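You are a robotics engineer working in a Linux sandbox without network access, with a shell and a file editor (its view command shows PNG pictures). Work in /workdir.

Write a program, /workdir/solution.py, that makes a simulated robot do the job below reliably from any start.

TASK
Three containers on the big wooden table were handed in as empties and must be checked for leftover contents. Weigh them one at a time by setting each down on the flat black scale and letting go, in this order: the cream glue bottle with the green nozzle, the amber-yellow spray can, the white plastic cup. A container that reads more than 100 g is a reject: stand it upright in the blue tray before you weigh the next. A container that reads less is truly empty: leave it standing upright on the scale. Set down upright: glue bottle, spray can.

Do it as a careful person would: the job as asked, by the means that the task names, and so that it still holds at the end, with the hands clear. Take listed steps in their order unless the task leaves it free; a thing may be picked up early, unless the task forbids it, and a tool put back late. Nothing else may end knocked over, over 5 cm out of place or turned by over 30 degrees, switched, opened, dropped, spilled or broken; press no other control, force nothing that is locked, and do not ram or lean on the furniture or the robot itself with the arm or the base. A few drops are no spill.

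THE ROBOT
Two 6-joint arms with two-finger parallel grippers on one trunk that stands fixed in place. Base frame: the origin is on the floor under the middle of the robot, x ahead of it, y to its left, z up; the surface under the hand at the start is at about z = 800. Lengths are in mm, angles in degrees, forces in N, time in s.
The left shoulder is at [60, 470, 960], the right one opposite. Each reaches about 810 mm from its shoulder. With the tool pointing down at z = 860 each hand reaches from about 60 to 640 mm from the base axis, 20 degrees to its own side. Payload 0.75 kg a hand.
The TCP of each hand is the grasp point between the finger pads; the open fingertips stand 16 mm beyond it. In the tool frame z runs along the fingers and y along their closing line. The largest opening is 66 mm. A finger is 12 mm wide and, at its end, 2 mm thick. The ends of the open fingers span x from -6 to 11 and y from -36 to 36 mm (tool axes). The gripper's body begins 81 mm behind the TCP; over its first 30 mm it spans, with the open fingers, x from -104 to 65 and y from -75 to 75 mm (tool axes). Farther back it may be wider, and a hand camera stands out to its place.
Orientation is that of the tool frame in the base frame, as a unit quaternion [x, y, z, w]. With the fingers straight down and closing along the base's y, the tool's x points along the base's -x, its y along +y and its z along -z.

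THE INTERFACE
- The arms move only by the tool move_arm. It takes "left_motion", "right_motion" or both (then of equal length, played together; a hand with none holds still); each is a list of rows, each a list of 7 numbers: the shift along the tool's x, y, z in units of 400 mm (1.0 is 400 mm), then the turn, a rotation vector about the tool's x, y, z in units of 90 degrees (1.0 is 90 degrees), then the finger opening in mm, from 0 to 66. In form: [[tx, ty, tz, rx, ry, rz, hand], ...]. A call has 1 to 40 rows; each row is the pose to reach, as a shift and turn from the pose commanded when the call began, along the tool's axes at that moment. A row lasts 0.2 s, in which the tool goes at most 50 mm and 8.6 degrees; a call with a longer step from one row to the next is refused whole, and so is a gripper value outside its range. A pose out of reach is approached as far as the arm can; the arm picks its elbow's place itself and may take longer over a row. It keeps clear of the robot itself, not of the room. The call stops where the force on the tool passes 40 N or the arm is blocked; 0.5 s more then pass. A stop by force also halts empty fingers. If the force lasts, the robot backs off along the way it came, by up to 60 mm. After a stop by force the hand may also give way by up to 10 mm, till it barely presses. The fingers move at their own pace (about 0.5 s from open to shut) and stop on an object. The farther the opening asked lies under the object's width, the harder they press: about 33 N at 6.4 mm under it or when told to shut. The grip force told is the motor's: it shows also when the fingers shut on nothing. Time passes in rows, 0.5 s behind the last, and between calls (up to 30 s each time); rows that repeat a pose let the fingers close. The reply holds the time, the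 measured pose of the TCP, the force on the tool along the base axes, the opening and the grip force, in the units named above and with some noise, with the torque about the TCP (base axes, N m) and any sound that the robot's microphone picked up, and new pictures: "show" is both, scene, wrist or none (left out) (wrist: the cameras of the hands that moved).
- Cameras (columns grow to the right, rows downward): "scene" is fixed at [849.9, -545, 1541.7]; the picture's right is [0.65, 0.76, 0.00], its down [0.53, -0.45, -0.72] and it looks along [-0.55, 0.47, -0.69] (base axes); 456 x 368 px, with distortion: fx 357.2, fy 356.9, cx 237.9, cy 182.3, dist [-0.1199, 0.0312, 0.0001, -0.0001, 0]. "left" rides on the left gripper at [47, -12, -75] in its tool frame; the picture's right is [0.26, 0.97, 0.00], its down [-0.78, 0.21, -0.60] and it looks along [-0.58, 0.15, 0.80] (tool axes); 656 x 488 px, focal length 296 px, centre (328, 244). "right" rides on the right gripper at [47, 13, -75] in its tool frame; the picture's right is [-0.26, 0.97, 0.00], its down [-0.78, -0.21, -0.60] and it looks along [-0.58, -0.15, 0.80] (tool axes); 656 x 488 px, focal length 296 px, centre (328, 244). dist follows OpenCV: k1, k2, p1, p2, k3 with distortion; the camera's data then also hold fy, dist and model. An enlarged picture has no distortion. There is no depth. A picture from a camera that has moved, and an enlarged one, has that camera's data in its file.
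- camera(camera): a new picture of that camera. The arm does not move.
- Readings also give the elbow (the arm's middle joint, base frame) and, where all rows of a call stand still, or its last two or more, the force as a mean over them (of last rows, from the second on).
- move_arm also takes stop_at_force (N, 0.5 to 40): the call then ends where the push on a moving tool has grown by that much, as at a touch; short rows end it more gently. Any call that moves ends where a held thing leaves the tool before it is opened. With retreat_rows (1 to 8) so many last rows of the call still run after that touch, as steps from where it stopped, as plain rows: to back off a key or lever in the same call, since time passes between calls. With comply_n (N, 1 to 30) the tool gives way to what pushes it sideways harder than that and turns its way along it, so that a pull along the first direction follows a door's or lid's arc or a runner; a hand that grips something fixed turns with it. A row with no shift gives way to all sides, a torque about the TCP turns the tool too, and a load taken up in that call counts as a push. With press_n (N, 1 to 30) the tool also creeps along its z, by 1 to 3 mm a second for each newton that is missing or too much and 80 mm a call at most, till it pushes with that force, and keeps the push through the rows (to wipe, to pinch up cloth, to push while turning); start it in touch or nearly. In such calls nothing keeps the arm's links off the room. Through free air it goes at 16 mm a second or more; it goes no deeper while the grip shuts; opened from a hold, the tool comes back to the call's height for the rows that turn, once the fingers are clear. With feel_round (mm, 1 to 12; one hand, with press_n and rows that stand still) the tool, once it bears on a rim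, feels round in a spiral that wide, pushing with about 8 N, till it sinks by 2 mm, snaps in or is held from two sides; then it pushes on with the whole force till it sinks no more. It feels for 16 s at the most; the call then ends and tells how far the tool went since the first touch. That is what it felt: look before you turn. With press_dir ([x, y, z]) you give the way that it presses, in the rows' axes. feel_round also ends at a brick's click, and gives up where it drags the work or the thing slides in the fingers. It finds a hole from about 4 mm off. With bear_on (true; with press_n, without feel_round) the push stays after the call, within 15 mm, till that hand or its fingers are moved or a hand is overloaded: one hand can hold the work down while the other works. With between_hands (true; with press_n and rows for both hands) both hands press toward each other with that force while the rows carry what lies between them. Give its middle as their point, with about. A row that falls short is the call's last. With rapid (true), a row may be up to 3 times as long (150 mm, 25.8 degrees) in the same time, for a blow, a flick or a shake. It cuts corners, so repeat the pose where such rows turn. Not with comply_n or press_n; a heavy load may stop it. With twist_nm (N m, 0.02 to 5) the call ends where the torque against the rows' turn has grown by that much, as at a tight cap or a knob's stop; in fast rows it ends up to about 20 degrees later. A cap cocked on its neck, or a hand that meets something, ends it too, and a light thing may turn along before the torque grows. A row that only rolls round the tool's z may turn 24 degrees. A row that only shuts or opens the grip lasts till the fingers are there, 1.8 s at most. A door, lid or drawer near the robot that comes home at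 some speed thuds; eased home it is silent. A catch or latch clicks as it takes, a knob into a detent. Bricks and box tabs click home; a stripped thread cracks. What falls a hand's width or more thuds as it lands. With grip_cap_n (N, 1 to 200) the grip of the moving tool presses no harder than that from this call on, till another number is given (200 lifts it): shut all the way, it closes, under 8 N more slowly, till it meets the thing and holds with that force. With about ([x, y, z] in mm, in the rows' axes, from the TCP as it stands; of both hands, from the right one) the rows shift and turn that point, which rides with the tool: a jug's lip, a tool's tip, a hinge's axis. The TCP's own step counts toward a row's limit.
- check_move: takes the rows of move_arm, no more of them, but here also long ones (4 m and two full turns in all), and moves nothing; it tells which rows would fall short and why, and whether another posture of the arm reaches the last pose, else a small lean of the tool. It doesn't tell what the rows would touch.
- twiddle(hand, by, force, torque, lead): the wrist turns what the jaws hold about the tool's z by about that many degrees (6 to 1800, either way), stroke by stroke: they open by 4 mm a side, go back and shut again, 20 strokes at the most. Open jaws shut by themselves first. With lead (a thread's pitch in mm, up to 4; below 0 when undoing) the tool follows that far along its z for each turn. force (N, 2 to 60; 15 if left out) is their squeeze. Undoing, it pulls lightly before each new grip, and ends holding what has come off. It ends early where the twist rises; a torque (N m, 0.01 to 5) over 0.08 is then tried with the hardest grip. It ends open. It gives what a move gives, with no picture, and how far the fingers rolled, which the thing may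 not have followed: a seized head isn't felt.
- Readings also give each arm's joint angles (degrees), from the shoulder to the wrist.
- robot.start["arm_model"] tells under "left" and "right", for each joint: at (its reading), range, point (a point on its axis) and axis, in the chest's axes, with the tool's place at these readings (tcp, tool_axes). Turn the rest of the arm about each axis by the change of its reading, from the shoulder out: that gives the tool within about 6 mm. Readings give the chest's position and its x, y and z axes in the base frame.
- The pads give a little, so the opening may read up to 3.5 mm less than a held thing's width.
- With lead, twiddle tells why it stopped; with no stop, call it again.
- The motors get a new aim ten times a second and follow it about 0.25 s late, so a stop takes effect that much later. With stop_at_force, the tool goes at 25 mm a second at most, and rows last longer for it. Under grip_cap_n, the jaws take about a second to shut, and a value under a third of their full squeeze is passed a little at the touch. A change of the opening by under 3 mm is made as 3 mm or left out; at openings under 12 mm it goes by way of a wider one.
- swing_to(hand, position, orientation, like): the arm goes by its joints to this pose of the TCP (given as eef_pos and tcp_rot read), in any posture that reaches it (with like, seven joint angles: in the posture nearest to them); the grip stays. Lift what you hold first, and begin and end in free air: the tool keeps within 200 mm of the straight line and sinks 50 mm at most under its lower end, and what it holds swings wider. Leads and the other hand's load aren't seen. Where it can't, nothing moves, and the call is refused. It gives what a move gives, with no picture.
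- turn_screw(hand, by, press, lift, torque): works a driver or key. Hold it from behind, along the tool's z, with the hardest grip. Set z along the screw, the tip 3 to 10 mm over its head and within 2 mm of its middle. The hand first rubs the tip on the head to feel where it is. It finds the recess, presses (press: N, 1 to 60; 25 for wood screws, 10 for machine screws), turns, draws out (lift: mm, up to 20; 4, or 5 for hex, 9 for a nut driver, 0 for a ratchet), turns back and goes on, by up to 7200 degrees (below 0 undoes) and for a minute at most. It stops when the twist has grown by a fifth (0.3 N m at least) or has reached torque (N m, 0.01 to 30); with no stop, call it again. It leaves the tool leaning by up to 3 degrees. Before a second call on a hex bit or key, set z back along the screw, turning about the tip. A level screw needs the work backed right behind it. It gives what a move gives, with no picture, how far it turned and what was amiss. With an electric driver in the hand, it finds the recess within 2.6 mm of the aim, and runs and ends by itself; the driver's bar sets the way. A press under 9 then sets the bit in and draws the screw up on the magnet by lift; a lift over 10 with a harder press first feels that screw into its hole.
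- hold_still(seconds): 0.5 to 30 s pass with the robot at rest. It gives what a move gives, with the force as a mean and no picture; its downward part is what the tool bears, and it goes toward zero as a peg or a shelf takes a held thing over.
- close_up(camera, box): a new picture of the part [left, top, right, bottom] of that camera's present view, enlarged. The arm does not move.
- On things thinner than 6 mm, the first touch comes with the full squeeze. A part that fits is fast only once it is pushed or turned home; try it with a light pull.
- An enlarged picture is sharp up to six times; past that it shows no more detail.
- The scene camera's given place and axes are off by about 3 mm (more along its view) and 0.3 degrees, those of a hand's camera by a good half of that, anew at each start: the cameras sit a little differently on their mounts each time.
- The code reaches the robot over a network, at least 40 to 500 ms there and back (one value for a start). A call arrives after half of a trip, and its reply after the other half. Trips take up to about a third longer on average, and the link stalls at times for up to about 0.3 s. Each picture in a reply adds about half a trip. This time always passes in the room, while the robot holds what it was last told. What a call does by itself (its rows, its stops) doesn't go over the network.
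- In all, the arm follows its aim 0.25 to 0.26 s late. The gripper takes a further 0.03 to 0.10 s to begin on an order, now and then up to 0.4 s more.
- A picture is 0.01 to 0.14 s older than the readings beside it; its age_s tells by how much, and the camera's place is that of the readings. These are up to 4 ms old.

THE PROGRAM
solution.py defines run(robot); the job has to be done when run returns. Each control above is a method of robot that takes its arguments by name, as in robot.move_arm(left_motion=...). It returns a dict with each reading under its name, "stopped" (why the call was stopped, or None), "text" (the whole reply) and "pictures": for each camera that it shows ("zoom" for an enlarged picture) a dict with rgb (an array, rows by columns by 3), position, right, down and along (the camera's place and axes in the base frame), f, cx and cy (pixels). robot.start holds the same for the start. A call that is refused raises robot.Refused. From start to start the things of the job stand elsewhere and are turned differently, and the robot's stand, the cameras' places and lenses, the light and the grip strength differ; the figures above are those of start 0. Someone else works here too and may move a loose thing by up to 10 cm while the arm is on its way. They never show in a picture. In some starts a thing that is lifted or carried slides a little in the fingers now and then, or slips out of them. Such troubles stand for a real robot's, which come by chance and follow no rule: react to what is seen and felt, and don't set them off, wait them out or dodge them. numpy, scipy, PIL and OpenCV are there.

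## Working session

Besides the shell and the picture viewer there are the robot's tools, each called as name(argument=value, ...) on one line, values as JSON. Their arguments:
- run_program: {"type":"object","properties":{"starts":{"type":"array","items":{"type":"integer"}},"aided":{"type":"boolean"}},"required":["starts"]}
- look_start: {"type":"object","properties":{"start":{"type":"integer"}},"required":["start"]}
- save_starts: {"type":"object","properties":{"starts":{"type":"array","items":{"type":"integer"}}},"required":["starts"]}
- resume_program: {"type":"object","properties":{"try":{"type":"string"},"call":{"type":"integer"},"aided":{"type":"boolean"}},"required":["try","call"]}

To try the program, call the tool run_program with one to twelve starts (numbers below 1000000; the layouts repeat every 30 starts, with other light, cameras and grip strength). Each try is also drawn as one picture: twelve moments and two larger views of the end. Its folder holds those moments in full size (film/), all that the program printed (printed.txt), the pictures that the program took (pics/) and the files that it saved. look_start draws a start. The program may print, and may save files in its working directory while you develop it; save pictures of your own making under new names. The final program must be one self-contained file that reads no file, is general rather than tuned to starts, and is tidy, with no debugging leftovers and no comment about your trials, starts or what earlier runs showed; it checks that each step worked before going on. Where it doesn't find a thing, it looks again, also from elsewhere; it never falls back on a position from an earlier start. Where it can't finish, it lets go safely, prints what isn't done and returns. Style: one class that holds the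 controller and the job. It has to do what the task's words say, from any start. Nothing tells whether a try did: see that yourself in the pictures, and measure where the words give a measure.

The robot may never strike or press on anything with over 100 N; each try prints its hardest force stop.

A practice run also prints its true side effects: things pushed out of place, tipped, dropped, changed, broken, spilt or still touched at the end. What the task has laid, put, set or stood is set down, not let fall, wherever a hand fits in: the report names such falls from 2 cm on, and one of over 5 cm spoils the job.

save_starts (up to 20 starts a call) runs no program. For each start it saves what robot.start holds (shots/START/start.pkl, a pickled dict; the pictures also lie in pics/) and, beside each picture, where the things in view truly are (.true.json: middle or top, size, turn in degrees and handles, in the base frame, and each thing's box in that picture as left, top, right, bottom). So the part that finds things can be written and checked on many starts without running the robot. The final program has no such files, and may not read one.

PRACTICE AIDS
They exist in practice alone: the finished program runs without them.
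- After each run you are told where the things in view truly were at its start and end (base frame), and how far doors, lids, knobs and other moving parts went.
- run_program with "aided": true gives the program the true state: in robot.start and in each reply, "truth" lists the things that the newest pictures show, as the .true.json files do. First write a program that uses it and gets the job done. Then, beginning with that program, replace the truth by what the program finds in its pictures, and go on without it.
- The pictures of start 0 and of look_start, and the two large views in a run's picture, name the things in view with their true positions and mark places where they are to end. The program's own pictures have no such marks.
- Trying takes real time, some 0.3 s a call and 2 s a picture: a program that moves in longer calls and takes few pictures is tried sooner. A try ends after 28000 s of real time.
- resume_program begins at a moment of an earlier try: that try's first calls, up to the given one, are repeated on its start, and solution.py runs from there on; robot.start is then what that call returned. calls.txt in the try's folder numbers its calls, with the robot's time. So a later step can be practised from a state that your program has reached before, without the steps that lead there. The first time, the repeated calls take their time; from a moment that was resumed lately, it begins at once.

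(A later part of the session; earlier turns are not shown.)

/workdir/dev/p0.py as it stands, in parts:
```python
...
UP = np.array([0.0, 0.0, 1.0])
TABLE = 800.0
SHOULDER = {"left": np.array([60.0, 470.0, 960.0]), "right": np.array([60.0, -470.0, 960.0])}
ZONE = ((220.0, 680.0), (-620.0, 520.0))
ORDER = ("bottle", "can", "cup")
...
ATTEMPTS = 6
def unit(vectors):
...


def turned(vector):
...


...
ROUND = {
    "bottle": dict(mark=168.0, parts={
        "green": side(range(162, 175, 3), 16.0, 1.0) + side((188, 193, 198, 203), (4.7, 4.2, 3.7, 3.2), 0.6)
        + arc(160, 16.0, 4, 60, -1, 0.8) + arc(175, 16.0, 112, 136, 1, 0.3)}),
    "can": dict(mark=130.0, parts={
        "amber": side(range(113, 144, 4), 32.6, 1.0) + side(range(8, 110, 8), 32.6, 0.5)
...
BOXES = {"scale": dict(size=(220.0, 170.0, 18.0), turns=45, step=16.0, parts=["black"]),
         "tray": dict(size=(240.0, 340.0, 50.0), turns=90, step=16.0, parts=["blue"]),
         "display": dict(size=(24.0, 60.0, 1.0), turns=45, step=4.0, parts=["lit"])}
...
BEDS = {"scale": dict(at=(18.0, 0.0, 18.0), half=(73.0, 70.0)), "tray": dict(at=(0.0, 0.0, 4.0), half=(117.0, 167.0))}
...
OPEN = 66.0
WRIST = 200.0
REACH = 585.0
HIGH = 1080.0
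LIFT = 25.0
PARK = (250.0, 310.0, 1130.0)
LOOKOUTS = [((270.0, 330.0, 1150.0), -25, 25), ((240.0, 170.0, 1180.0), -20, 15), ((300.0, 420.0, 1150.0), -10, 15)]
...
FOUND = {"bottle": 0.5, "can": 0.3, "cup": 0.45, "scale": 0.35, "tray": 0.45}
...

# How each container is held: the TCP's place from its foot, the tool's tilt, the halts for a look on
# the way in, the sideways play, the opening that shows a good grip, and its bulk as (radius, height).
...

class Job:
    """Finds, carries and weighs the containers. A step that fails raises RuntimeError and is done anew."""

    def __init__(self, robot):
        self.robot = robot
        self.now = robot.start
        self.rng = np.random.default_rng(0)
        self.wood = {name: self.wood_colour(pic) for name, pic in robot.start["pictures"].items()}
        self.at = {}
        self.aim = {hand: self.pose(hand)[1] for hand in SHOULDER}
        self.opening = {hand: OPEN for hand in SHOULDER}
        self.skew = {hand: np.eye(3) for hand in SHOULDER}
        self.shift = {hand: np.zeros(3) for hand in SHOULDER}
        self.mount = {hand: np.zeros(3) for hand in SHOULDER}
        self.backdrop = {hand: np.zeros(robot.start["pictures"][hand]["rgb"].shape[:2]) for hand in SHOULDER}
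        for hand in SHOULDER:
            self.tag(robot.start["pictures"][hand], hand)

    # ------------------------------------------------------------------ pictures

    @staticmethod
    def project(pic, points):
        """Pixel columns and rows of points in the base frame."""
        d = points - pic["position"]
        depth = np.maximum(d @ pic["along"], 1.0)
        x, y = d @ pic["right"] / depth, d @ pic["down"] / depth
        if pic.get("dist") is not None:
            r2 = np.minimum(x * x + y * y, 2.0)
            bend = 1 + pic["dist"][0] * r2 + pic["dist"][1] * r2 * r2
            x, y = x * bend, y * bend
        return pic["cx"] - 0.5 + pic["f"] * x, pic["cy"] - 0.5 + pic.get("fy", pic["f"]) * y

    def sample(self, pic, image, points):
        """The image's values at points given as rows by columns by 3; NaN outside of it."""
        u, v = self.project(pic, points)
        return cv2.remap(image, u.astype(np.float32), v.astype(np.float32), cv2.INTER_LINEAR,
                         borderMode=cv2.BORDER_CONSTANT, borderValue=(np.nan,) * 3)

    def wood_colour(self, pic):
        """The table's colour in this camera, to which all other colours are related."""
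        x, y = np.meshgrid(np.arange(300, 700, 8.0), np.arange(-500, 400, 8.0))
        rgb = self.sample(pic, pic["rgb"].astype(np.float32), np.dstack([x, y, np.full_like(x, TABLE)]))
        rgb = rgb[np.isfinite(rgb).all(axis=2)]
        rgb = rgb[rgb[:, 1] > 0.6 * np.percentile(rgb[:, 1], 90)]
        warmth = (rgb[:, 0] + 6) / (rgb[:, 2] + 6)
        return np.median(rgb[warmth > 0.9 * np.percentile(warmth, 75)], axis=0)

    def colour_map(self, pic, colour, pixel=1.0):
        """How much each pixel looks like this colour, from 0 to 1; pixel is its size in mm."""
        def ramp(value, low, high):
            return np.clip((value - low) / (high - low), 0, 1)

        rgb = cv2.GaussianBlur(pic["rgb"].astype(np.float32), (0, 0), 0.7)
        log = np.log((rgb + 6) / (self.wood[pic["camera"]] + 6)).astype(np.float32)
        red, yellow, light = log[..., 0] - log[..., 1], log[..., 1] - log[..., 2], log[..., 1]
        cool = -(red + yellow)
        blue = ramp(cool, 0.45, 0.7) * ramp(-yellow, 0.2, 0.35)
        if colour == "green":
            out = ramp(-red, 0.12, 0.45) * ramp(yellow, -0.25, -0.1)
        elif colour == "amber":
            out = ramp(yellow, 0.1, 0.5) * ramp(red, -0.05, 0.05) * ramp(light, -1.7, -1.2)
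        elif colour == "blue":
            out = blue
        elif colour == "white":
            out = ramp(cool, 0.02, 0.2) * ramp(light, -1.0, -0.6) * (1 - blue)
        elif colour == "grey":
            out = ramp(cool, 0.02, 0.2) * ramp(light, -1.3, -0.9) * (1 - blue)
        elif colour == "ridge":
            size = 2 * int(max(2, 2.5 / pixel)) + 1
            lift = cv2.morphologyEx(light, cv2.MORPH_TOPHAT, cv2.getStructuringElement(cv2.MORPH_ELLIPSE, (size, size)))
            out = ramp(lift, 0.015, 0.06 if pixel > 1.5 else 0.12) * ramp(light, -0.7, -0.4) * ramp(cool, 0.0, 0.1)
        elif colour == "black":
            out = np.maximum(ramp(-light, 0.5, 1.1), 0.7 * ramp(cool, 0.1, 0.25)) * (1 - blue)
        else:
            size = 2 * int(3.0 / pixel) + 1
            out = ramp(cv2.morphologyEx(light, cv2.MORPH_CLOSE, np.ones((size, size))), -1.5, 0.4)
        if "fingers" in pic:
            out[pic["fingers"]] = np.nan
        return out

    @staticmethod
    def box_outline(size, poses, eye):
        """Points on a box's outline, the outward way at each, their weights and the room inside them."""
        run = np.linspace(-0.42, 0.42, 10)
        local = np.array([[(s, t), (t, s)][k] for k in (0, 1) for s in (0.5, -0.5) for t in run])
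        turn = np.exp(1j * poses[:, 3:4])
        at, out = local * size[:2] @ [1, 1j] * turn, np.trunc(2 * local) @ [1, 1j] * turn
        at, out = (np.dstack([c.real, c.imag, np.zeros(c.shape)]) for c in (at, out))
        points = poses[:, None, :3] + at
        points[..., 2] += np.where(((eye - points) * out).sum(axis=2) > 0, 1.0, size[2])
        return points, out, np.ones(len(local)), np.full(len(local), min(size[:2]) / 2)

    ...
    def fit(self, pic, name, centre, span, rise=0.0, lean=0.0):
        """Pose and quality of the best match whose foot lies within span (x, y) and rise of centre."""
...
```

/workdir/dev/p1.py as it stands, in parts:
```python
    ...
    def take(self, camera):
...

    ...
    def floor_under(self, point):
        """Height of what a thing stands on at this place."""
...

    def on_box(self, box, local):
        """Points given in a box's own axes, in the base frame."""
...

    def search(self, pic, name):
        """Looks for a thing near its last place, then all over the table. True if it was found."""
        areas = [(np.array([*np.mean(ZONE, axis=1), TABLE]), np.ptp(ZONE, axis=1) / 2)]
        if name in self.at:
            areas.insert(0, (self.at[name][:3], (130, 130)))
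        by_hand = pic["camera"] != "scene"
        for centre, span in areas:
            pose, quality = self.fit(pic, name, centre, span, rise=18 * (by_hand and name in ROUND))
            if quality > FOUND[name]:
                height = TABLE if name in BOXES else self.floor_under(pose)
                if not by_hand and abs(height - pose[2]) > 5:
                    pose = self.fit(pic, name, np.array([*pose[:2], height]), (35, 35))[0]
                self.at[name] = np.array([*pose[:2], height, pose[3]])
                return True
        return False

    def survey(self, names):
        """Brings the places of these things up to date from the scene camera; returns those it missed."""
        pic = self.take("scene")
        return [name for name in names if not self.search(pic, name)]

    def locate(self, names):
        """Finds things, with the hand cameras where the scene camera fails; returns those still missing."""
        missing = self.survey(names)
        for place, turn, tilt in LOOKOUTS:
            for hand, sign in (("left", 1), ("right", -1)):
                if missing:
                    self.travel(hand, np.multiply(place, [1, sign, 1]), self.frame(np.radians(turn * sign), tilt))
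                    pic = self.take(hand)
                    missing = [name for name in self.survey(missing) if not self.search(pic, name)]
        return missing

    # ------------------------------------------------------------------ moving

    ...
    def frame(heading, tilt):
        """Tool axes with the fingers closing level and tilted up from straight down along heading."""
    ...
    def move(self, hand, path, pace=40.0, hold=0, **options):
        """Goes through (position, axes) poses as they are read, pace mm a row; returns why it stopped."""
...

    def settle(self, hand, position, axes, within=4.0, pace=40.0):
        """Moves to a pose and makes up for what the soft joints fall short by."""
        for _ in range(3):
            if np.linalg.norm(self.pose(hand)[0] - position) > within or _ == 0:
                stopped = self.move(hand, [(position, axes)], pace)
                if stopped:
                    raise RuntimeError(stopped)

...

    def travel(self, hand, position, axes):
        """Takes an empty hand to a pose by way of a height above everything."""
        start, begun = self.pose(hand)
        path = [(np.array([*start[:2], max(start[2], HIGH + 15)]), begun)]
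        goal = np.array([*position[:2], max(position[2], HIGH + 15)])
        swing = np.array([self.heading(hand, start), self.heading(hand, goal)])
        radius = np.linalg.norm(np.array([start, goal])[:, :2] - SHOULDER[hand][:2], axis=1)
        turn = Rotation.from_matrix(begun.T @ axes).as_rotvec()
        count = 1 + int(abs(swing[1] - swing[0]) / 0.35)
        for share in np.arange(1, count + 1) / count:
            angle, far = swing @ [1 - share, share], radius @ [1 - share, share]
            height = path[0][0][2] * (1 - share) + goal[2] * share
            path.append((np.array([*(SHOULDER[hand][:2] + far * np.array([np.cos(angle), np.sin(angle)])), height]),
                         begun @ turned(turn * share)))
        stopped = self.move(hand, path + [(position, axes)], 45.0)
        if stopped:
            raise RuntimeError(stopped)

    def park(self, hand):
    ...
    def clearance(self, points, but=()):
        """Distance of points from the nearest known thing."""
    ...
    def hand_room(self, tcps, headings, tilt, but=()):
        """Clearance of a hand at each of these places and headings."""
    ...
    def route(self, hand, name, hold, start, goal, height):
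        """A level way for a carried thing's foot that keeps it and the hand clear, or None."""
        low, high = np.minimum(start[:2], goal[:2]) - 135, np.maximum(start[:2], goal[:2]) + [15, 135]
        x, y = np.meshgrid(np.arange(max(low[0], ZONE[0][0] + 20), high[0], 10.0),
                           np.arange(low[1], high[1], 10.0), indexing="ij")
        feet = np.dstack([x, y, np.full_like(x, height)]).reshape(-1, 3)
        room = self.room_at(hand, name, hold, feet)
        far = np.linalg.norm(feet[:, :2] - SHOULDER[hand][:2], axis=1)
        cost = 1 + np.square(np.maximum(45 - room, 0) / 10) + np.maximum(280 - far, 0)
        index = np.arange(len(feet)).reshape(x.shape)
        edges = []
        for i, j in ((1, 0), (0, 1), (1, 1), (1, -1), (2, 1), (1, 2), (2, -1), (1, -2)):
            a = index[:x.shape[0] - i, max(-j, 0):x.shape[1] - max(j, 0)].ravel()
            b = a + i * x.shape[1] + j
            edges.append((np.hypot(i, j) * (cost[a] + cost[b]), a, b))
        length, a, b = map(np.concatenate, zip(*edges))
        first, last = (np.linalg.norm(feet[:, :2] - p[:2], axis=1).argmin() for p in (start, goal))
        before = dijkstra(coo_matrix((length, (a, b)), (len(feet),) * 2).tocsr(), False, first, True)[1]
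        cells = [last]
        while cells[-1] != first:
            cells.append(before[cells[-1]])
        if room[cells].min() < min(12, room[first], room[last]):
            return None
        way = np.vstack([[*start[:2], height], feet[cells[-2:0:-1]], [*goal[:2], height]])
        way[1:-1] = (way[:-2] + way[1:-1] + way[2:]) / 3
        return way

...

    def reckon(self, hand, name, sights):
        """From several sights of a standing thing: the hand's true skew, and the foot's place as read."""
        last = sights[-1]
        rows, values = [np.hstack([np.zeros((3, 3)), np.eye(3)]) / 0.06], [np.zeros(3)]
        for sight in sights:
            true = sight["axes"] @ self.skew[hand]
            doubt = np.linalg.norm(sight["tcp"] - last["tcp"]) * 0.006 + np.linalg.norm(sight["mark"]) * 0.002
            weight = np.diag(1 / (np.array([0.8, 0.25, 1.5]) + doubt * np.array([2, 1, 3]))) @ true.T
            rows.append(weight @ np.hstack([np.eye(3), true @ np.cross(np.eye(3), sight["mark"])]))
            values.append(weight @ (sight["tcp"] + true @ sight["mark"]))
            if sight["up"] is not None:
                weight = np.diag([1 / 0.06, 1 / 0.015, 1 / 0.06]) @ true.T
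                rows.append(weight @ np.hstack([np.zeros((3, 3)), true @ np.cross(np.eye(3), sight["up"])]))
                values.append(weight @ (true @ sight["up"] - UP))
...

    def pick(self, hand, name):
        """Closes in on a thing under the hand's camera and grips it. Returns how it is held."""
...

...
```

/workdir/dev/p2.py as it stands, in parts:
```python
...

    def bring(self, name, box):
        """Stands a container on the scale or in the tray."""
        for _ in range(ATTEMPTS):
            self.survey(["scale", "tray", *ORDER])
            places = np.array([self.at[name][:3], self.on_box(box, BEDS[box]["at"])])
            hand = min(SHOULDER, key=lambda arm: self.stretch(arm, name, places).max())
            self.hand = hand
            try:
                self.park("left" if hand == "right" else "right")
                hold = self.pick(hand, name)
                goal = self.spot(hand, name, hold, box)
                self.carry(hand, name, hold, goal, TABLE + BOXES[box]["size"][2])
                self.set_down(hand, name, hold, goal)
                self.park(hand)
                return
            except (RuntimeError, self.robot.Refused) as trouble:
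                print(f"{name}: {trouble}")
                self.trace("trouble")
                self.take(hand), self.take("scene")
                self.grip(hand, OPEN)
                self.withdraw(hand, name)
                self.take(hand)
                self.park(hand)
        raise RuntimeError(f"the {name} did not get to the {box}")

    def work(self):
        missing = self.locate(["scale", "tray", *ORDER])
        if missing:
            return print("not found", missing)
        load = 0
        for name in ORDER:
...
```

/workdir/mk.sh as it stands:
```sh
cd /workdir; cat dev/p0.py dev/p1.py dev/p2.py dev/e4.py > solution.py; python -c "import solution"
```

```bash
cd /workdir && grep -v sight runs/009_start5/log.txt | cut -c1-125 | sed -n 1,52p
```

```text
14 in [-6.4 -1.   0.2] [353.7 369.6 965.2] [-6.5  4.1  2.7] 65.9 0.1 
16 grip [357.9 369.  970.5] [-1.1  0.5  2. ] 29.5 28.4 
16 slide bottle 0.7 [ 0.3  1.9 -0.8]
20 trouble [ 359.4  369.4 1018.7] [-0.6 -0.4  0.6] 0.7 33.4 stopped in row 2 (left hand): the held thing left the tool; the c
35 in [-3.7  0.8 -1.6] [363.4 379.6 964.5] [-8.4  4.1  1.5] 65.9 0.1 
37 grip [366.3 378.8 968.1] [0.1 2.  2.8] 31.3 30.1 
37 slide bottle 0.65 [-6.4 -2.7  2.3]
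40 slide bottle 0.6 [-9.6  3.2  1.2]
46 carried [ 474.6   80.  1016.4] [-11.8  12.3  -6.5] 27.0 33.3 
46 slide bottle 0.66 [-5.7  5.2  0.1]
53 down [ 1.6 -1.1  5. ] [475.5  75.3 991.1] [ 0.9 -1.3  6.3] 27.0 33.0 
59 read scene 420 0.94
59 read scene 420 0.94
69 in [0.4 1.3 0.6] [455.6  69.9 989.8] [-14.  -19.4  -3.4] 65.9 0.0 
71 grip [455.8  71.1 991.7] [-12.1 -14.3  -0.1] 28.4 31.2 
71 slide bottle 0.83 [-2.6 -5.7  1. ]
74 slide bottle 0.87 [-2.3 -6.   0.7]
75 carried [ 458.    59.8 1007. ] [-15.7 -19.7  -9. ] 28.1 30.0 stopped in row 4 (right hand): the force on the tool passed i
75 slide bottle 0.9 [-1.7 -4.4  0.4]
75 trouble [ 458.    59.8 1007. ] [-15.7 -19.7  -9. ] 28.1 30.0 stopped in row 4 (right hand): the force on the tool passed i
92 in [ 1.  -0.3 -0.1] [448.2  48.5 988.2] [-12.9 -16.2  -0.6] 65.9 0.0 
94 grip [449.6  49.6 990.8] [-11.3 -13.6  -0.8] 28.8 32.4 
94 slide bottle 0.79 [-3.3 -3.5  2.1]
98 slide bottle 0.87 [-2.6 -5.1  1.9]
106 carried [ 389.9 -366.  1071.7] [13.3  1.6 -3. ] 27.7 32.8 
106 slide bottle 0.66 [-6.  -4.3  2.1]
117 down [ 2.8  0.9 -0.4] [ 394.  -362.9  976.4] [-2.2 -3.3  7.7] 27.7 33.0 
138 in [-2.  -1.1  0.2] [506.4 218.8 924.4] [-11.1   5.6   3.7] 65.9 0.0 
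140 grip [507.3 217.7 924.4] [-7.4  3.8  3.6] 63.4 33.0 
140 slide can 0.75 [-0.1  0.4  0.6]
144 slide can 0.58 [ -5.1   2.2 -23.6]
147 carried [473.9  90.7 984.4] [-13.2  10.6  -6. ] 63.4 33.2 
147 slide can 0.59 [ -1.3   0.4 -24.1]
155 down [ 0.   0.5 23.4] [475.2  88.1 965.8] [-0.5 -0.2  6.4] 63.4 33.0 
162 read scene 390 0.94
162 read scene 390 0.94
174 in [ 1.5 -1.1 -0.4] [470.2  86.1 945. ] [-16.1 -21.3  -2. ] 65.5 0.0 
176 grip [470.5  86.5 944.9] [ -6.2 -10.6   0.5] 64.1 33.4 
176 slide can 0.69 [-1.3  0.2  0.5]
180 slide can 0.62 [-1.7 -0.   0.3]
181 carried [469.6  81.1 974.5] [-10.9 -14.   -7.6] 64.1 32.8 stopped in row 2 (right hand): the force on the tool passed its
181 slide can 0.59 [-2.7  0.4  2.4]
181 trouble [469.6  81.1 974.5] [-10.9 -14.   -7.6] 64.1 32.8 stopped in row 2 (right hand): the force on the tool passed its
201 in [ 0.8 -0.7 -0.6] [471.4  83.6 944.5] [-16.  -20.   -0.7] 65.9 0.1 
203 grip [471.7  83.8 944.6] [-11.3 -14.5   0.5] 63.4 33.3 
203 slide can 0.64 [-2.2 -1.3 -0.1]
207 trouble [471.4  84.3 988.9] [-18.8 -23.   -9. ] 63.4 32.5 stopped in row 1 (right hand): the force on the tool passed its
228 in [ 1.9 -0.8  0.4] [466.3  77.7 945.9] [-14.6 -20.1  -1.1] 65.9 0.2 
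230 grip [467.   78.3 945.7] [-14.9 -19.1   0. ] 64.4 33.2 
230 slide can 0.58 [1.3 0.9 1.4]
234 trouble [466.8  78.9 991.8] [-14.2 -18.7  -7.2] 64.4 33.4 stopped in row 1 (right hand): the force on the tool passed its
254 in [ 2.  -0.2  0.9] [466.4  76.9 946.7] [-14.8 -21.   -2.8] 65.9 0.2 
```

```bash
cd /workdir && sed -n '/read scene 390/,$p' runs/009_start7/log.txt | cut -c1-125 | head -40
```

```text
(no output)
```

View /workdir/runs/009_start7/film.png

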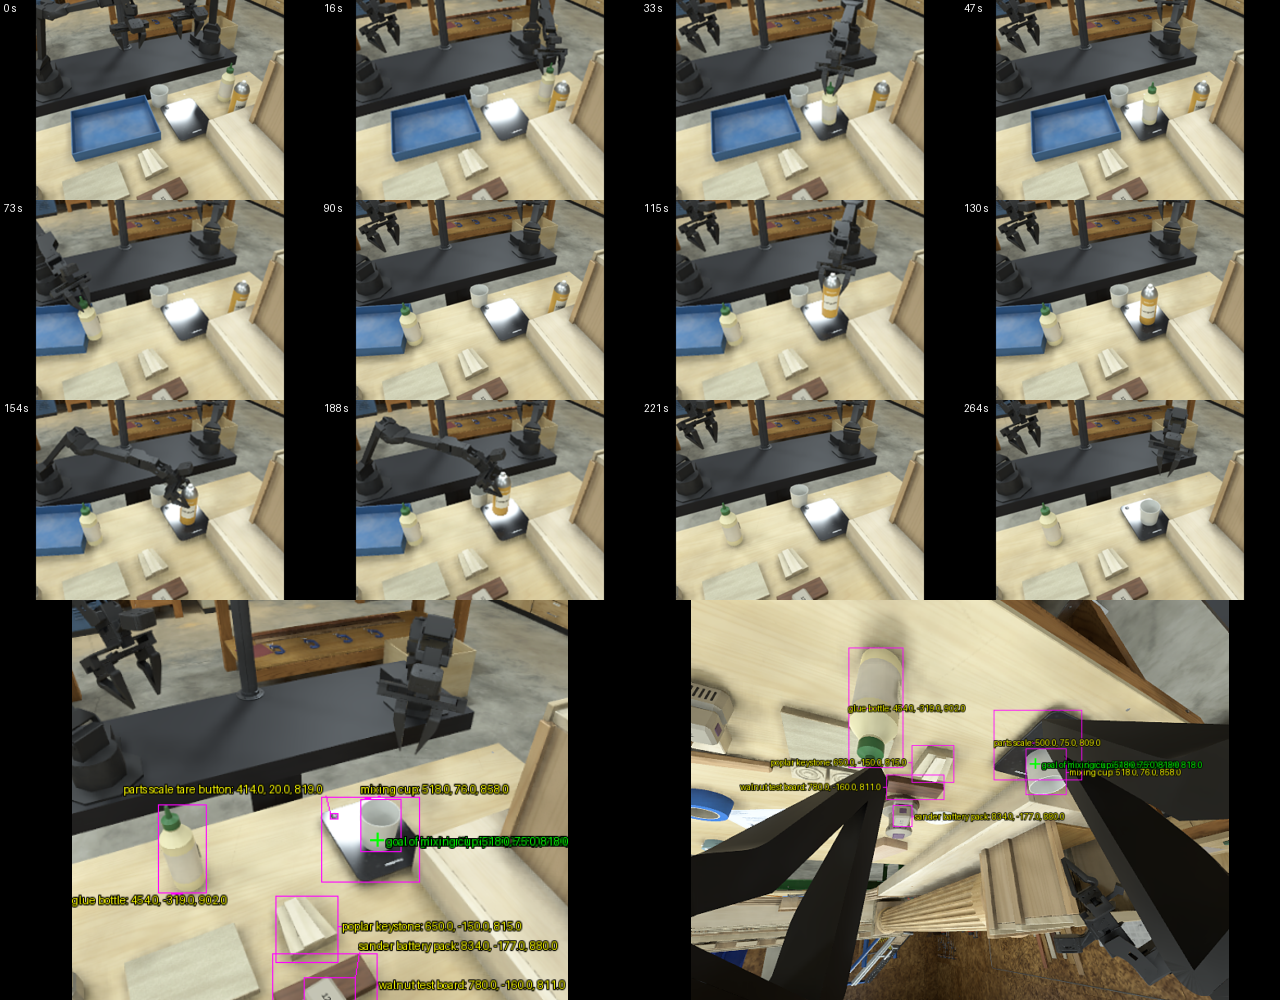

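```bash
cd /workdir && sed -n '/^4[0-9] /,/^8[0-9] /p' runs/009_start7/log.txt | cut -c1-125 | head -24; echo; head -32 runs/009_start11/log.txt | cut -c1-125; for s in 2 5 6 7 8 9 10 11; do echo -n "$s: "; grep slide runs/009_start$s/log.txt | python -c "
import sys,re
o=[]
for l in sys.stdin:
    w=l.split(); v=re.findall(r'-?\d+\.\d*',l[l.find('['):]) if '[' in l else None
    o.append(w[2][:2]+(str(round(float(v[2]))) if v else '?'))
print(*o)"; done
```

```text
40 read scene 777 0.06
43 read left 420 0.9
43 read left 420 0.89
51 sight right bottle [  8.3  -4.9 149.7] [530.1  76.4 805.4] [-0. -0.  0.] [ 0. 48. -0.]
53 sight right bottle [ -9.9 -11.2  71.6] [534.4  70.6 812. ] [ 2.6 -1.  -0.6] [-0. 45.  0.]
55 sight right bottle [ 1.6  2.8 42.1] [530.4  71.4 814.4] [ 1.1 -1.1 -5.1] [ 4. 49. -2.]
56 sight right bottle [ 2.7  1.9 41.6] [530.2  72.  814.1] [ 0.9 -1.  -7.7] [ 4. 50. -2.]
59 in [ 0.5  0.9 -1. ] [531.6  72.2 980.7] [-11.7 -14.8  -1.5] 66.0 0.1 
61 grip [531.9  73.8 984. ] [14.3 15.9 11.4] 27.5 30.2 
61 slide bottle 0.82 [-2.  -3.6  1.2]
64 slide bottle 0.75 [-1.5 -2.8  2.8]
66 carried [527.9  68.6 988.1] [ 0.6  2.  -8.7] 27.5 29.9 
66 slide bottle 0.82 [-0.7 -1.8  1.3]
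83 down [ 4.5  1.2 -4.8] [ 463.7 -321.6  965.2] [ 0.4 -0.1  6.3] 27.5 30.3 

10 sight left bottle [-14.2   4.5 152. ] [326.7 179.9 797.1] [0. 0. 0.] [-1. 42.  1.]
12 sight left bottle [ 1.8 -4.3 71.9] [316.4 184.8 798.4] [1.6 2.  0.1] [ 1. 27. -2.]
14 sight left bottle [ 7.4 -3.5 48.2] [317.2 183.6 799.3] [ 1.8  1.7 -0.1] [-8. 19.  9.]
15 sight left bottle [ 6.8 -0.5 47.7] [317.4 182.9 798.7] [ 2.   1.5 -0.4] [-10.  19.  11.]
18 in [-3.6  1.7  0.6] [314.1 183.9 963.6] [-4.1  5.3  3. ] 66.0 0.1 
20 grip [315.9 181.7 966.5] [-0.2  1.2  5.1] 36.5 15.5 
26 trouble [ 262.8  242.5 1034.4] [ 7.8 -7.9  1.7] 65.8 0.1 
37 sight left bottle [-10.2  -3.  147. ] [319.1 178.7 794.6] [ 2.   1.5 -0.4] [-6. 41.  6.]
39 sight left bottle [ 2.7  1.7 76.5] [316.1 183.1 797.2] [ 1.7  2.1 -0.4] [-8. 25.  9.]
41 sight left bottle [-2.9 -0.7 42.7] [316.8 182.4 799.3] [ 1.6  1.3 -0.2] [-9. 18.  9.]
43 in [-0.3  1.5  0.5] [315.3 181.8 966.4] [-6.9  8.9  0.7] 65.8 0.1 
45 grip [316.3 179.2 968.9] [-4.3  6.8  0.3] 29.3 20.1 
45 slide bottle 0.72 [-4.   2.2  2.1]
49 trouble [ 318.4  179.3 1017.3] [2.5 0.2 0.9] 0.0 14.0 stopped in row 2 (left hand): the held thing left the tool; the comm
61 sight left bottle [  2.7  -3.2 130.6] [316.5 181.6 796.8] [ 1.6  1.3 -0.2] [-4. 39.  4.]
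63 sight left bottle [ 5.5 -0.1 81.3] [313.9 184.  797.9] [ 1.8  1.9 -0.2] [-6. 27.  6.]
65 sight left bottle [-1.8 -1.2 42.6] [314.2 183.5 800. ] [ 1.9  1.2 -0.1] [-10.  19.  10.]
67 in [-5.4  2.7 -1.4] [310.3 183.8 962.2] [-6.5  6.7  0.8] 66.0 0.1 
69 grip [311.5 181.3 965.4] [-3.9  2.6  1.6] 37.7 17.3 
74 trouble [ 261.8  241.8 1035.6] [ 7.7 -5.9 -3.1] 66.0 0.1 
86 sight left bottle [  3.   -1.9 130.4] [313.8 179.5 797.2] [ 1.9  1.2 -0.1] [-6. 39.  6.]
88 sight left bottle [ 2.7  0.4 82.5] [312.  181.1 798.6] [ 2.   1.4 -0.1] [-7. 27.  7.]
90 sight left bottle [ 0.1 -0.3 43.7] [312.3 182.2 799.6] [1.5 1.4 0.2] [-10.  20.  11.]
92 in [-4.9  1.2 -2.2] [310.2 182.9 961.5] [-6.8  9.4  0.6] 66.0 0.0 
94 grip [311.4 179.9 964.6] [-2.1  2.5  2.9] 38.2 17.5 
100 trouble [ 260.6  237.9 1033.4] [ 4.7 -3.7 -3.4] 66.0 0.1 
111 sight left bottle [  4.6  -1.3 132.1] [313.  179.6 796. ] [1.5 1.4 0.2] [-5. 39.  5.]
113 sight left bottle [ 2.2  0.8 81.6] [310.9 181.  798.6] [1.8 1.4 0.2] [-6. 27.  7.]
115 sight left bottle [-2.8  0.5 44.5] [310.9 181.4 799.7] [1.7 1.1 0.3] [-10.  20.  10.]
117 in [-4.1  1.4 -2.8] [309.2 181.2 961.8] [-7.1  8.3  1. ] 66.0 0.0 
119 grip [312.  178.4 965.8] [0.  3.1 2.1] 31.7 16.6 
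119 slide bottle 0.77 [-2.7  2.2  1.2]
2: bo1 bo0 bo0 bo2 bo-2 bo-2 ca0 ca0 ca-1 ca2 ca2 ca? cu-1 cu-1 cu0
5: bo-1 bo2 bo1 bo0 bo1 bo1 bo0 bo2 bo2 bo2 ca1 ca-24 ca-24 ca0 ca0 ca2 ca0 ca1 ca0
6: bo3 bo1 bo1 bo1 bo0 bo0 bo2 bo1 bo2 ca1 ca1 ca2 ca0 ca0 ca1 ca-1 ca0 ca0 ca1 ca0 ca-1 ca2 ca0 ca0 ca-2 ca0 ca0 ca0 cu? cu? cu?
7: bo0 bo0 bo0 bo1 bo3 bo1 ca0 ca1 ca-1 ca1 ca1 ca1 ca0 ca2 ca? cu? cu? cu1
8: bo0 bo0 bo-6 bo2 bo0 bo2 ca0 ca0 ca0 ca0 ca1 ca? cu0 cu1 cu0
9: bo2 bo2 bo0 bo2 bo2 bo1 ca-1 ca-1 ca-2 ca1 ca1 ca1 cu2 cu2 cu4
10: bo1 bo2 bo2 bo1 bo0 bo-1 bo1 bo2 bo1 ca2 ca1 ca1 ca0 ca0 ca0 cu? cu? cu?
11: bo2 bo1 bo-1 bo-8 bo2 bo1 bo0 ca0 ca1 ca1 ca1 ca1 ca1 cu1 cu1 cu0
```

```bash
cd /workdir && python - <<'E'
s=open('dev/p0.py').read()
s=s.replace("REACH = 585.0","EASY_STRETCH = 505.0\nEASY_RANGE = 630.0").replace("LIFT = 25.0","LIFT = 30.0")
a=s.index("# How each container is held"); b=s.index("class Job")
s=s[:a]+'''# How each container is held: the TCP's place from its foot, the tool's tilts from near to far work, the
# halts for a look on the way in, the sideways play, the opening that shows a good grip, how far it may
# slide before it is gripped anew, and its bulk as (radius, height).
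GRASP = {
    "bottle": dict(height=166.0, beyond=0.0, aside=0.0, slope=0.0, tilts=(45, 55, 65), halts=(130, 80, 45),
                   play=2.0, width=(24, 36), slack=5.0, release=OPEN, bulk=((31, 150), (20, 205))),
    "can": dict(height=118.0, beyond=0.0, aside=0.0, slope=0.0, tilts=(45, 55, 65), halts=(165, 115, 72, 42),
                play=0.6, width=(56, 65.6), slack=10.0, release=OPEN, bulk=((33, 165), (20, 192))),
    "cup": dict(height=66.0, beyond=6.0, aside=39.5, slope=4.0, tilts=(25, 35, 45), halts=(150, 95, 55),
                play=2.5, width=(1.5, 9), slack=7.0, release=26.0, bulk=((43, 80),)),
}


'''+s[b:]
s=s.replace("        self.at = {}\n","        self.at = {}\n        self.hold = None\n")
open('dev/p0.py','w').write(s)

s=open('dev/p1.py').read()
a=s.index("    def search"); b=s.index("    def survey")
s=s[:a]+'''    def search(self, pic, name):
        """Looks for a thing round its last place, or all over the table if it has none. True if found."""
        centre, span = np.array([*np.mean(ZONE, axis=1), TABLE]), np.ptp(ZONE, axis=1) / 2
        if name in self.at:
            centre, span = self.at[name][:3], (120, 120)
        by_hand = pic["camera"] != "scene"
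        pose, quality = self.fit(pic, name, centre, span, rise=18 * (by_hand and name in ROUND))
        self.trace("search", pic["camera"], name, round(quality, 2), pose[:4])
        if quality < FOUND[name]:
            return False
        height = TABLE if name in BOXES else self.floor_under(pose)
        if not by_hand and abs(height - pose[2]) > 5:
            pose = self.fit(pic, name, np.array([*pose[:2], height]), (35, 35))[0]
        self.at[name] = np.array([*pose[:2], height, pose[3]])
        return True

'''+s[b:]
a=s.index("    def locate"); b=s.index("    # ------------------------------------------------------------------ moving")
s=s[:a]+'''    def locate(self, names):
        """Finds things, with the hands' cameras where the scene camera fails and their place is unknown."""
        missing = [name for name in self.survey(names) if name not in self.at]
        for place, turn, tilt in LOOKOUTS:
            for hand, sign in (("left", 1), ("right", -1)):
                if missing:
                    self.travel(hand, np.multiply(place, [1, sign, 1]), self.frame(np.radians(turn * sign), tilt))
                    pic = self.take(hand)
                    missing = [name for name in self.survey(missing) if not self.search(pic, name)]
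        return missing

'''+s[b:]
a=s.index("    def settle"); b=s.index("    def travel")
s=s[:a]+'''    def follow(self, hand, path, pace, within):
        """Goes along a path, makes up for what the soft joints fall short by, and checks the arrival."""
        for _ in range(4):
            stopped = self.move(hand, path, pace)
            miss = np.linalg.norm(self.pose(hand)[0] - path[-1][0])
            if stopped or miss > 45:
                break
            if miss < within:
                return
            path = path[-1:]
        if stopped or miss > 2 * within + 4:
            raise RuntimeError(stopped or f"the {hand} hand fell short by {miss:.0f} mm")

    def grip(self, hand, opening):
        """Opens or shuts the fingers and waits until they have come to rest."""
        self.opening[hand] = opening
        for _ in range(5):
            width = self.now[hand + "_gripper_width"]
            self.move(hand, [self.pose(hand)], hold=2)
            if abs(width - self.now[hand + "_gripper_width"]) < 0.5:
                break

'''+s[b:]
s=s.replace('''        stopped = self.move(hand, path + [(position, axes)], 45.0)
        if stopped:
            raise RuntimeError(stopped)
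''','''        self.follow(hand, path + [(position, axes)], 45.0, 30.0)
''')
a=s.index("    @staticmethod\n    def stretch")
s=s[:a]+'''    @staticmethod
    def stretch(hand, name, tilt, places):
        """The wrist's greatest distance from the shoulder while the hand lifts a thing at these places."""
        far = np.linalg.norm(places[:, :2] - SHOULDER[hand][:2], axis=1) - WRIST * np.sin(np.radians(tilt))
        high = places[:, 2] + LIFT + GRASP[name]["height"] + WRIST * np.cos(np.radians(tilt))
        return np.hypot(far, high - SHOULDER[hand][2]).max()

    def grasp_pose(self, hold, foot, heading):
        """The TCP's place and axes for holding a thing whose foot is here."""
        grasp = GRASP[hold["name"]]
        axes = self.frame(heading, hold["tilt"])
        ahead = np.array([np.cos(heading), np.sin(heading), 0])
        tcp = foot[:3] + grasp["height"] * UP + grasp["beyond"] * ahead + hold["wall"] * grasp["aside"] * axes[:, 1]
        return tcp, turned(-ahead * hold["wall"] * np.radians(grasp["slope"])) @ axes

    def choose_hold(self, name, goal):
        """The hand and tilt that spare the arm a full stretch, and the swerve and side with most room."""
        foot, tilts = self.at[name][:3], GRASP[name]["tilts"]
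        places = np.array([foot, goal])
        hand = min(SHOULDER, key=lambda arm: self.stretch(arm, name, tilts[0], places))
        tilt = next((t for t in tilts if self.stretch(hand, name, t, places) < EASY_STRETCH), tilts[-1])

        def merit(hold):
            heading = self.heading(hand, foot) + hold["swerve"]
            tcp, axes = self.grasp_pose(hold, foot, heading)
            way = tcp - np.arange(0, 131, 26.0)[:, None] * axes[:, 2]
            room = self.hand_room(way, heading, tilt, (name, "scale")).min()
            return min(room, 30) - 20 * abs(hold["swerve"]) + 0.01 * room

        return max((dict(name=name, hand=hand, tilt=tilt, swerve=swerve, wall=wall)
                    for swerve in np.radians([0, 10, -10, 20, -20, 35, -35]) for wall in (1, -1)), key=merit)

    def room_at(self, hold, feet):
        """Clearance of the held thing and of the hand from the other containers, at each of these places."""
        name = hold["name"]
        headings = self.heading(hold["hand"], feet) + hold["swerve"]
        offset = self.grasp_pose(hold, np.zeros(3), 0.0)[0]
        flat = offset[:2] @ [1, 1j] * np.exp(1j * headings)
        tcps = feet + np.column_stack([flat.real, flat.imag, np.full(len(feet), offset[2])])
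        return np.minimum(self.hand_room(tcps, headings, hold["tilt"], (name, "scale")),
                          self.clearance(feet, (name, *BOXES)) - GRASP[name]["bulk"][0][0])

    def spot(self, hold, box):
        """A place on the pan or in the tray: off the edges, clear of the others, and in easy reach."""
        half = np.array(BEDS[box]["half"])
        local = np.stack(np.meshgrid(*(np.linspace(15 - h, h - 15, 41) for h in half), [0]), axis=-1).reshape(-1, 3)
        feet = self.on_box(box, local + BEDS[box]["at"])
        margin = (half - np.abs(local[:, :2])).min(axis=1) - GRASP[hold["name"]]["bulk"][0][0]
        room = self.room_at(hold, feet)
        arms = SHOULDER if box == "scale" else [hold["hand"]]
        far = np.max([np.linalg.norm(feet[:, :2] - SHOULDER[arm][:2], axis=1) for arm in arms], axis=0)
        score = np.minimum(margin, 50) + 3 * np.minimum(margin, 15) - 2 * np.maximum(far - EASY_RANGE, 0)
        score += np.minimum(room, 50) / 2 + 8 * np.minimum(room, 10)
        return feet[np.argmax(score - 3 * self.heading(hold["hand"], feet))]

    def route(self, hold, start, goal, height):
        """A level way for the held thing's foot that keeps it and the hand clear, or None."""
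        low, high = np.minimum(start[:2], goal[:2]) - 135, np.maximum(start[:2], goal[:2]) + [15, 135]
        x, y = np.meshgrid(np.arange(max(low[0], ZONE[0][0] + 20), high[0], 10.0),
                           np.arange(low[1], high[1], 10.0), indexing="ij")
        feet = np.dstack([x, y, np.full_like(x, height)]).reshape(-1, 3)
        room = self.room_at(hold, feet)
        far = np.linalg.norm(feet[:, :2] - SHOULDER[hold["hand"]][:2], axis=1)
'''+s[s.index("        cost = 1 + np.square"):]
a=s.index("    def reckon"); b=s.index("        for sight in sights:")
s=s[:a]+'''    def reckon(self, hand, name, sights, guess):
        """From several sights of a standing thing: the hand's true skew, and the foot's place as read."""
        last = sights[-1]
        rows = [np.hstack([np.zeros((3, 3)), np.eye(3)]) / 0.06]
        values = [Rotation.from_matrix(self.skew[hand].T @ guess).as_rotvec() / 0.06]
'''+s[b:]
a=s.index("    def pick")
s=s[:a]+'''    def halt(self, hand, tcp, axes, back):
        """The pose, as read, this far back from a grasp; the wrist keeps off the shoulder's axis."""
        ahead = unit((tcp - SHOULDER[hand]) * [1, 1, 0])
        position = tcp - back * axes[:, 2]
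        short = 55 - (position - WRIST * axes[:, 2] - SHOULDER[hand]) @ ahead
        return position + np.clip(short, 0, 0.4 * back) * ahead, axes @ self.skew[hand].T

    def pick(self, hold):
        """Closes in on a thing under the hand's camera and grips it."""
        hand, name = hold["hand"], hold["name"]
        grasp, guess = GRASP[name], self.skew[hand]
        foot = self.at[name][:3] - self.offset(hand, self.at[name])
        tcp, axes = self.grasp_pose(hold, foot, self.heading(hand, foot) + hold["swerve"])
        self.opening[hand] = OPEN
        self.travel(hand, *self.halt(hand, tcp, axes, grasp["halts"][0]))
        sights, halts, nudges = [], list(grasp["halts"][1:]), 0
        while True:
            sights.append(self.sight(hand, name, foot, *((14, 14) if sights else (42, 28))))
            if sights[-1] is None:
                del self.at[name]
                raise RuntimeError("it is not where it was")
            foot = self.reckon(hand, name, sights, guess)
            tcp, axes = self.grasp_pose(hold, foot, self.heading(hand, foot) + hold["swerve"])
            miss = axes.T @ (tcp - self.pose(hand)[0])
            self.trace("sight", hand, name, miss, foot, self.q)
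            if halts:
                self.follow(hand, [self.halt(hand, tcp, axes, halts.pop(0))], 20.0, 20.0)
            elif abs(miss[1]) > grasp["play"] and nudges < 6:
                nudges += 1
                self.move(hand, [(self.pose(hand)[0] + miss[1] * axes[:, 1], self.pose(hand)[1])])
            else:
                break
        self.follow(hand, [(tcp, self.pose(hand)[1])], 8.0, 4.0)
        self.trace("in", hold["tilt"], axes.T @ (tcp - self.pose(hand)[0]))
        self.grip(hand, 0.0)
        self.trace("grip")
        if not grasp["width"][0] <= self.now[hand + "_gripper_width"] <= grasp["width"][1]:
            raise RuntimeError("the grip missed")
        self.note_hold(hold, foot)

    def note_hold(self, hold, foot):
        """Records how the thing whose foot is read here sits in the hand, and how far the readings are off."""
        hand, name = hold["hand"], hold["name"]
        tcp, axes = self.pose(hand)
        shift = turned(-self.heading(hand, foot) * UP) @ (self.at[name][:3] - foot)
        if np.linalg.norm(shift[:2]) > 28:
            shift[:2] = self.shift[hand][:2]
        self.shift[hand] = shift
        self.at[name][:3] = foot + self.offset(hand, foot)
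        back = turned((hold["swerve"] - np.arctan2(axes[1, 2], axes[0, 2])) * UP)
        self.hold = dict(hold, tcp=back @ (tcp - foot), axes=back @ axes,
                         mark=(axes @ self.skew[hand]).T @ (foot + ROUND[name]["mark"] * UP - tcp))

    def offset(self, hand, point):
        """How far the TCP truly lies from where it is read, as last seen at a grasp."""
        return turned(self.heading(hand, point) * UP) @ self.shift[hand]

    def carry_pose(self, foot):
        """The pose, as read, that puts the held thing's foot here."""
        foot = foot - self.offset(self.hold["hand"], foot)
        turn = turned(self.heading(self.hold["hand"], foot) * UP)
        return foot + turn @ self.hold["tcp"], turn @ self.hold["axes"]

    def held_foot(self):
        """Where the held thing's foot is now."""
        foot = tcp = self.pose(self.hold["hand"])[0]
        for _ in range(3):
            foot = foot + tcp - self.carry_pose(foot)[0]
        return foot

    def slide(self):
        """How far the held thing has sunk in the fingers, as the hand's camera sees it."""
        hand, name, mark = self.hold["hand"], self.hold["name"], self.hold["mark"]
        if self.now[hand + "_gripper_width"] < GRASP[name]["width"][0]:
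            raise RuntimeError("it slipped from the fingers")
        tcp, axes = self.pose(hand)
        true = axes @ self.skew[hand]
        sight = self.sight(hand, name, tcp + true @ mark - (ROUND[name]["mark"] + 14) * UP, 5, 24)
        self.trace("slide", name, self.q, sight and true @ (sight["mark"] - mark))
        return 0.0 if sight is None else max((true @ (mark - sight["mark"]))[2], 0.0)

    def carry(self, goal, height, slack):
        """Lifts the held thing's foot to this height and takes it above the goal."""
        hand, start = self.hold["hand"], self.held_foot()
        way = self.route(self.hold, start, goal, height)
        if way is None:
            way = np.array([[*place[:2], TABLE + 235] for place in (start, goal)])
        self.follow(hand, [self.carry_pose(way[0])], 12.0, 5.0)
        if self.slide() > slack:
            raise RuntimeError("it slid in the fingers")
        self.follow(hand, [self.carry_pose(foot) for foot in way[1:]], 25.0, 30.0)
        self.trace("carried", self.held_foot() - goal)
        self.follow(hand, [self.carry_pose(goal + (12 + self.slide()) * UP)], 12.0, 4.0)

    def touch_down(self, hand):
        """Lets the hand sink under a light push until it gets no farther."""
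        for push in (4, 5, 5, 6, 6, 6, 6, 6):
            height = self.pose(hand)[0][2]
            self.move(hand, [self.pose(hand)], hold=9, press_n=push, press_dir=list(-self.aim[hand][2]))
            if push > 4 and height - self.pose(hand)[0][2] < 1.0:
                break

    def let_go(self, hand, name):
        """Opens the fingers and backs the hand off along them; out of the cup it rises first."""
        self.grip(hand, GRASP[name]["release"])
        self.hold = None
        tcp, axes = self.pose(hand)
        true = axes @ self.skew[hand]
        first = UP if name == "cup" else -true[:, 2]
        path = [(tcp + first * far, axes) for far in (5, 10, 20, 30, 40, 50, 65)]
        self.move(hand, path + [self.halt(hand, tcp, true, GRASP[name]["halts"][0])], 25.0)

    def set_down(self, goal):
        """Lowers the held thing until it stands, lets go, and looks whether it stands there."""
        hand, name = self.hold["hand"], self.hold["name"]
        self.touch_down(hand)
        self.trace("down", self.held_foot() - goal)
        self.let_go(hand, name)
        self.at[name][:3] = goal
        if self.sight(hand, name, goal - self.offset(hand, goal), 22, 18) is None:
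            del self.at[name]
            raise RuntimeError("it doesn't stand where it was put")
        self.trace("stands", self.q)

    def recover(self, hand, name):
        """After a mishap: stands what is still held back where it came from, and frees the hand."""
        if self.hold and self.now[hand + "_gripper_width"] > 1.5:
            home, foot = self.at[name][:3], self.held_foot()
            if np.linalg.norm(foot[:2] - home[:2]) > 15:
                way = self.route(self.hold, foot, home, foot[2] + 10)
                for place in [] if way is None else way[::3].tolist() + [way[-1]]:
                    self.move(hand, [self.carry_pose(np.array(place))], 12.0)
            self.touch_down(hand)
        self.let_go(hand, name)
'''
open('dev/p1.py','w').write(s)

s=open('dev/p2.py').read()
a=s.index("    def bring"); b=s.index("    def work")
s=s[:a]+'''    def bring(self, name, box):
        """Stands a container on the scale or in the tray."""
        for _ in range(ATTEMPTS):
            if name in self.locate([*BEDS, *ORDER]):
                raise RuntimeError(f"the {name} is not seen standing anywhere")
            hold = self.choose_hold(name, self.on_box(box, BEDS[box]["at"]))
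            hand = hold["hand"]
            self.trace("hand", hand)
            try:
                self.park("left" if hand == "right" else "right")
                self.pick(hold)
                self.survey([box] + [other for other in ORDER if other != name])
                goal = self.spot(hold, box)
                rim = TABLE + BOXES[box]["size"][2]
                self.carry(goal, rim + LIFT, GRASP[name]["slack"])
                self.set_down(goal)
                self.park(hand)
                return
            except (RuntimeError, self.robot.Refused) as trouble:
                print(f"{name}: {trouble}")
                self.trace("trouble", trouble)
                self.recover(hand, name)
                self.park(hand)
        raise RuntimeError(f"the {name} did not get to the {box}")

'''+s[b:]
s=s.replace('''        missing = self.locate(["scale", "tray", *ORDER])
        if missing:
            return print("not found", missing)
''','')
open('dev/p2.py','w').write(s)
E
cat > dev/e4.py <<'E'

    def trace(self,tag,*a):
        np.set_printoptions(precision=1,suppress=True,linewidth=200)
        if tag=='hand': self.hand=a[0]
        h=getattr(self,'hand','left'); n=self.now
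        f=open('log.txt','a')
        if tag=='sight':
            print(f"{n['clock']:.0f} sight",*a,Rotation.from_matrix(self.skew[h]).as_rotvec(degrees=True),np.array(n[h+'_joint angles'])[4:].round(),file=f)
        elif tag in('read','slide','search','hand','stands','note'): print(f"{n['clock']:.0f}",tag,*a,file=f)
        else: print(f"{n['clock']:.0f}",tag,*a,np.array(n[h+'_eef_pos']),np.array(n[h+'_ft_force']),n[h+'_gripper_width'],n[h+'_finger_force'],np.array(n[h+'_joint angles'])[4:].round(),file=f)
        f.close()
        if tag=='trouble': self.robot.camera(camera=h); self.robot.camera(camera='scene')

def run(robot):
    Job(robot).work()
E
sh mk.sh; grep -B3 -A3 trouble runs/009_start9/log.txt | cut -c1-120
```

```text
101 sight left can [ 5.1 -1.9 20.2] [448.2 248.5 805.4] [11.7 -3.2 16.4] [-46.  19.  63.]
102 sight left can [10.  -5.6 16. ] [439.1 247.5 803.2] [14.5 -2.3 20.3] [-46.  19.  63.]
104 sight left can [14.2 -6.   9.6] [429.4 246.8 804.6] [18.7 -1.3 26.7] [-48.  20.  65.]
109 trouble [ 377.4  294.5 1009.6] [ 9.3 -7.8 -0.2] 65.7 0.0 
120 sight left can [  7.7 -32.2 157.6] [456.8 218.6 792.3] [23.4  0.3 21.9] [-39.  45.  70.]
123 sight left can [-37.5  21.7 115.6] [494.3 231.4 815.4] [ 18.3 -11.4  13.9] [-52.  43.  80.]
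125 sight left can [30.9 17.1 71.1] [479.8 254.2 790.7] [ 9.9 -2.   8.4] [-32.  44.  48.]
```

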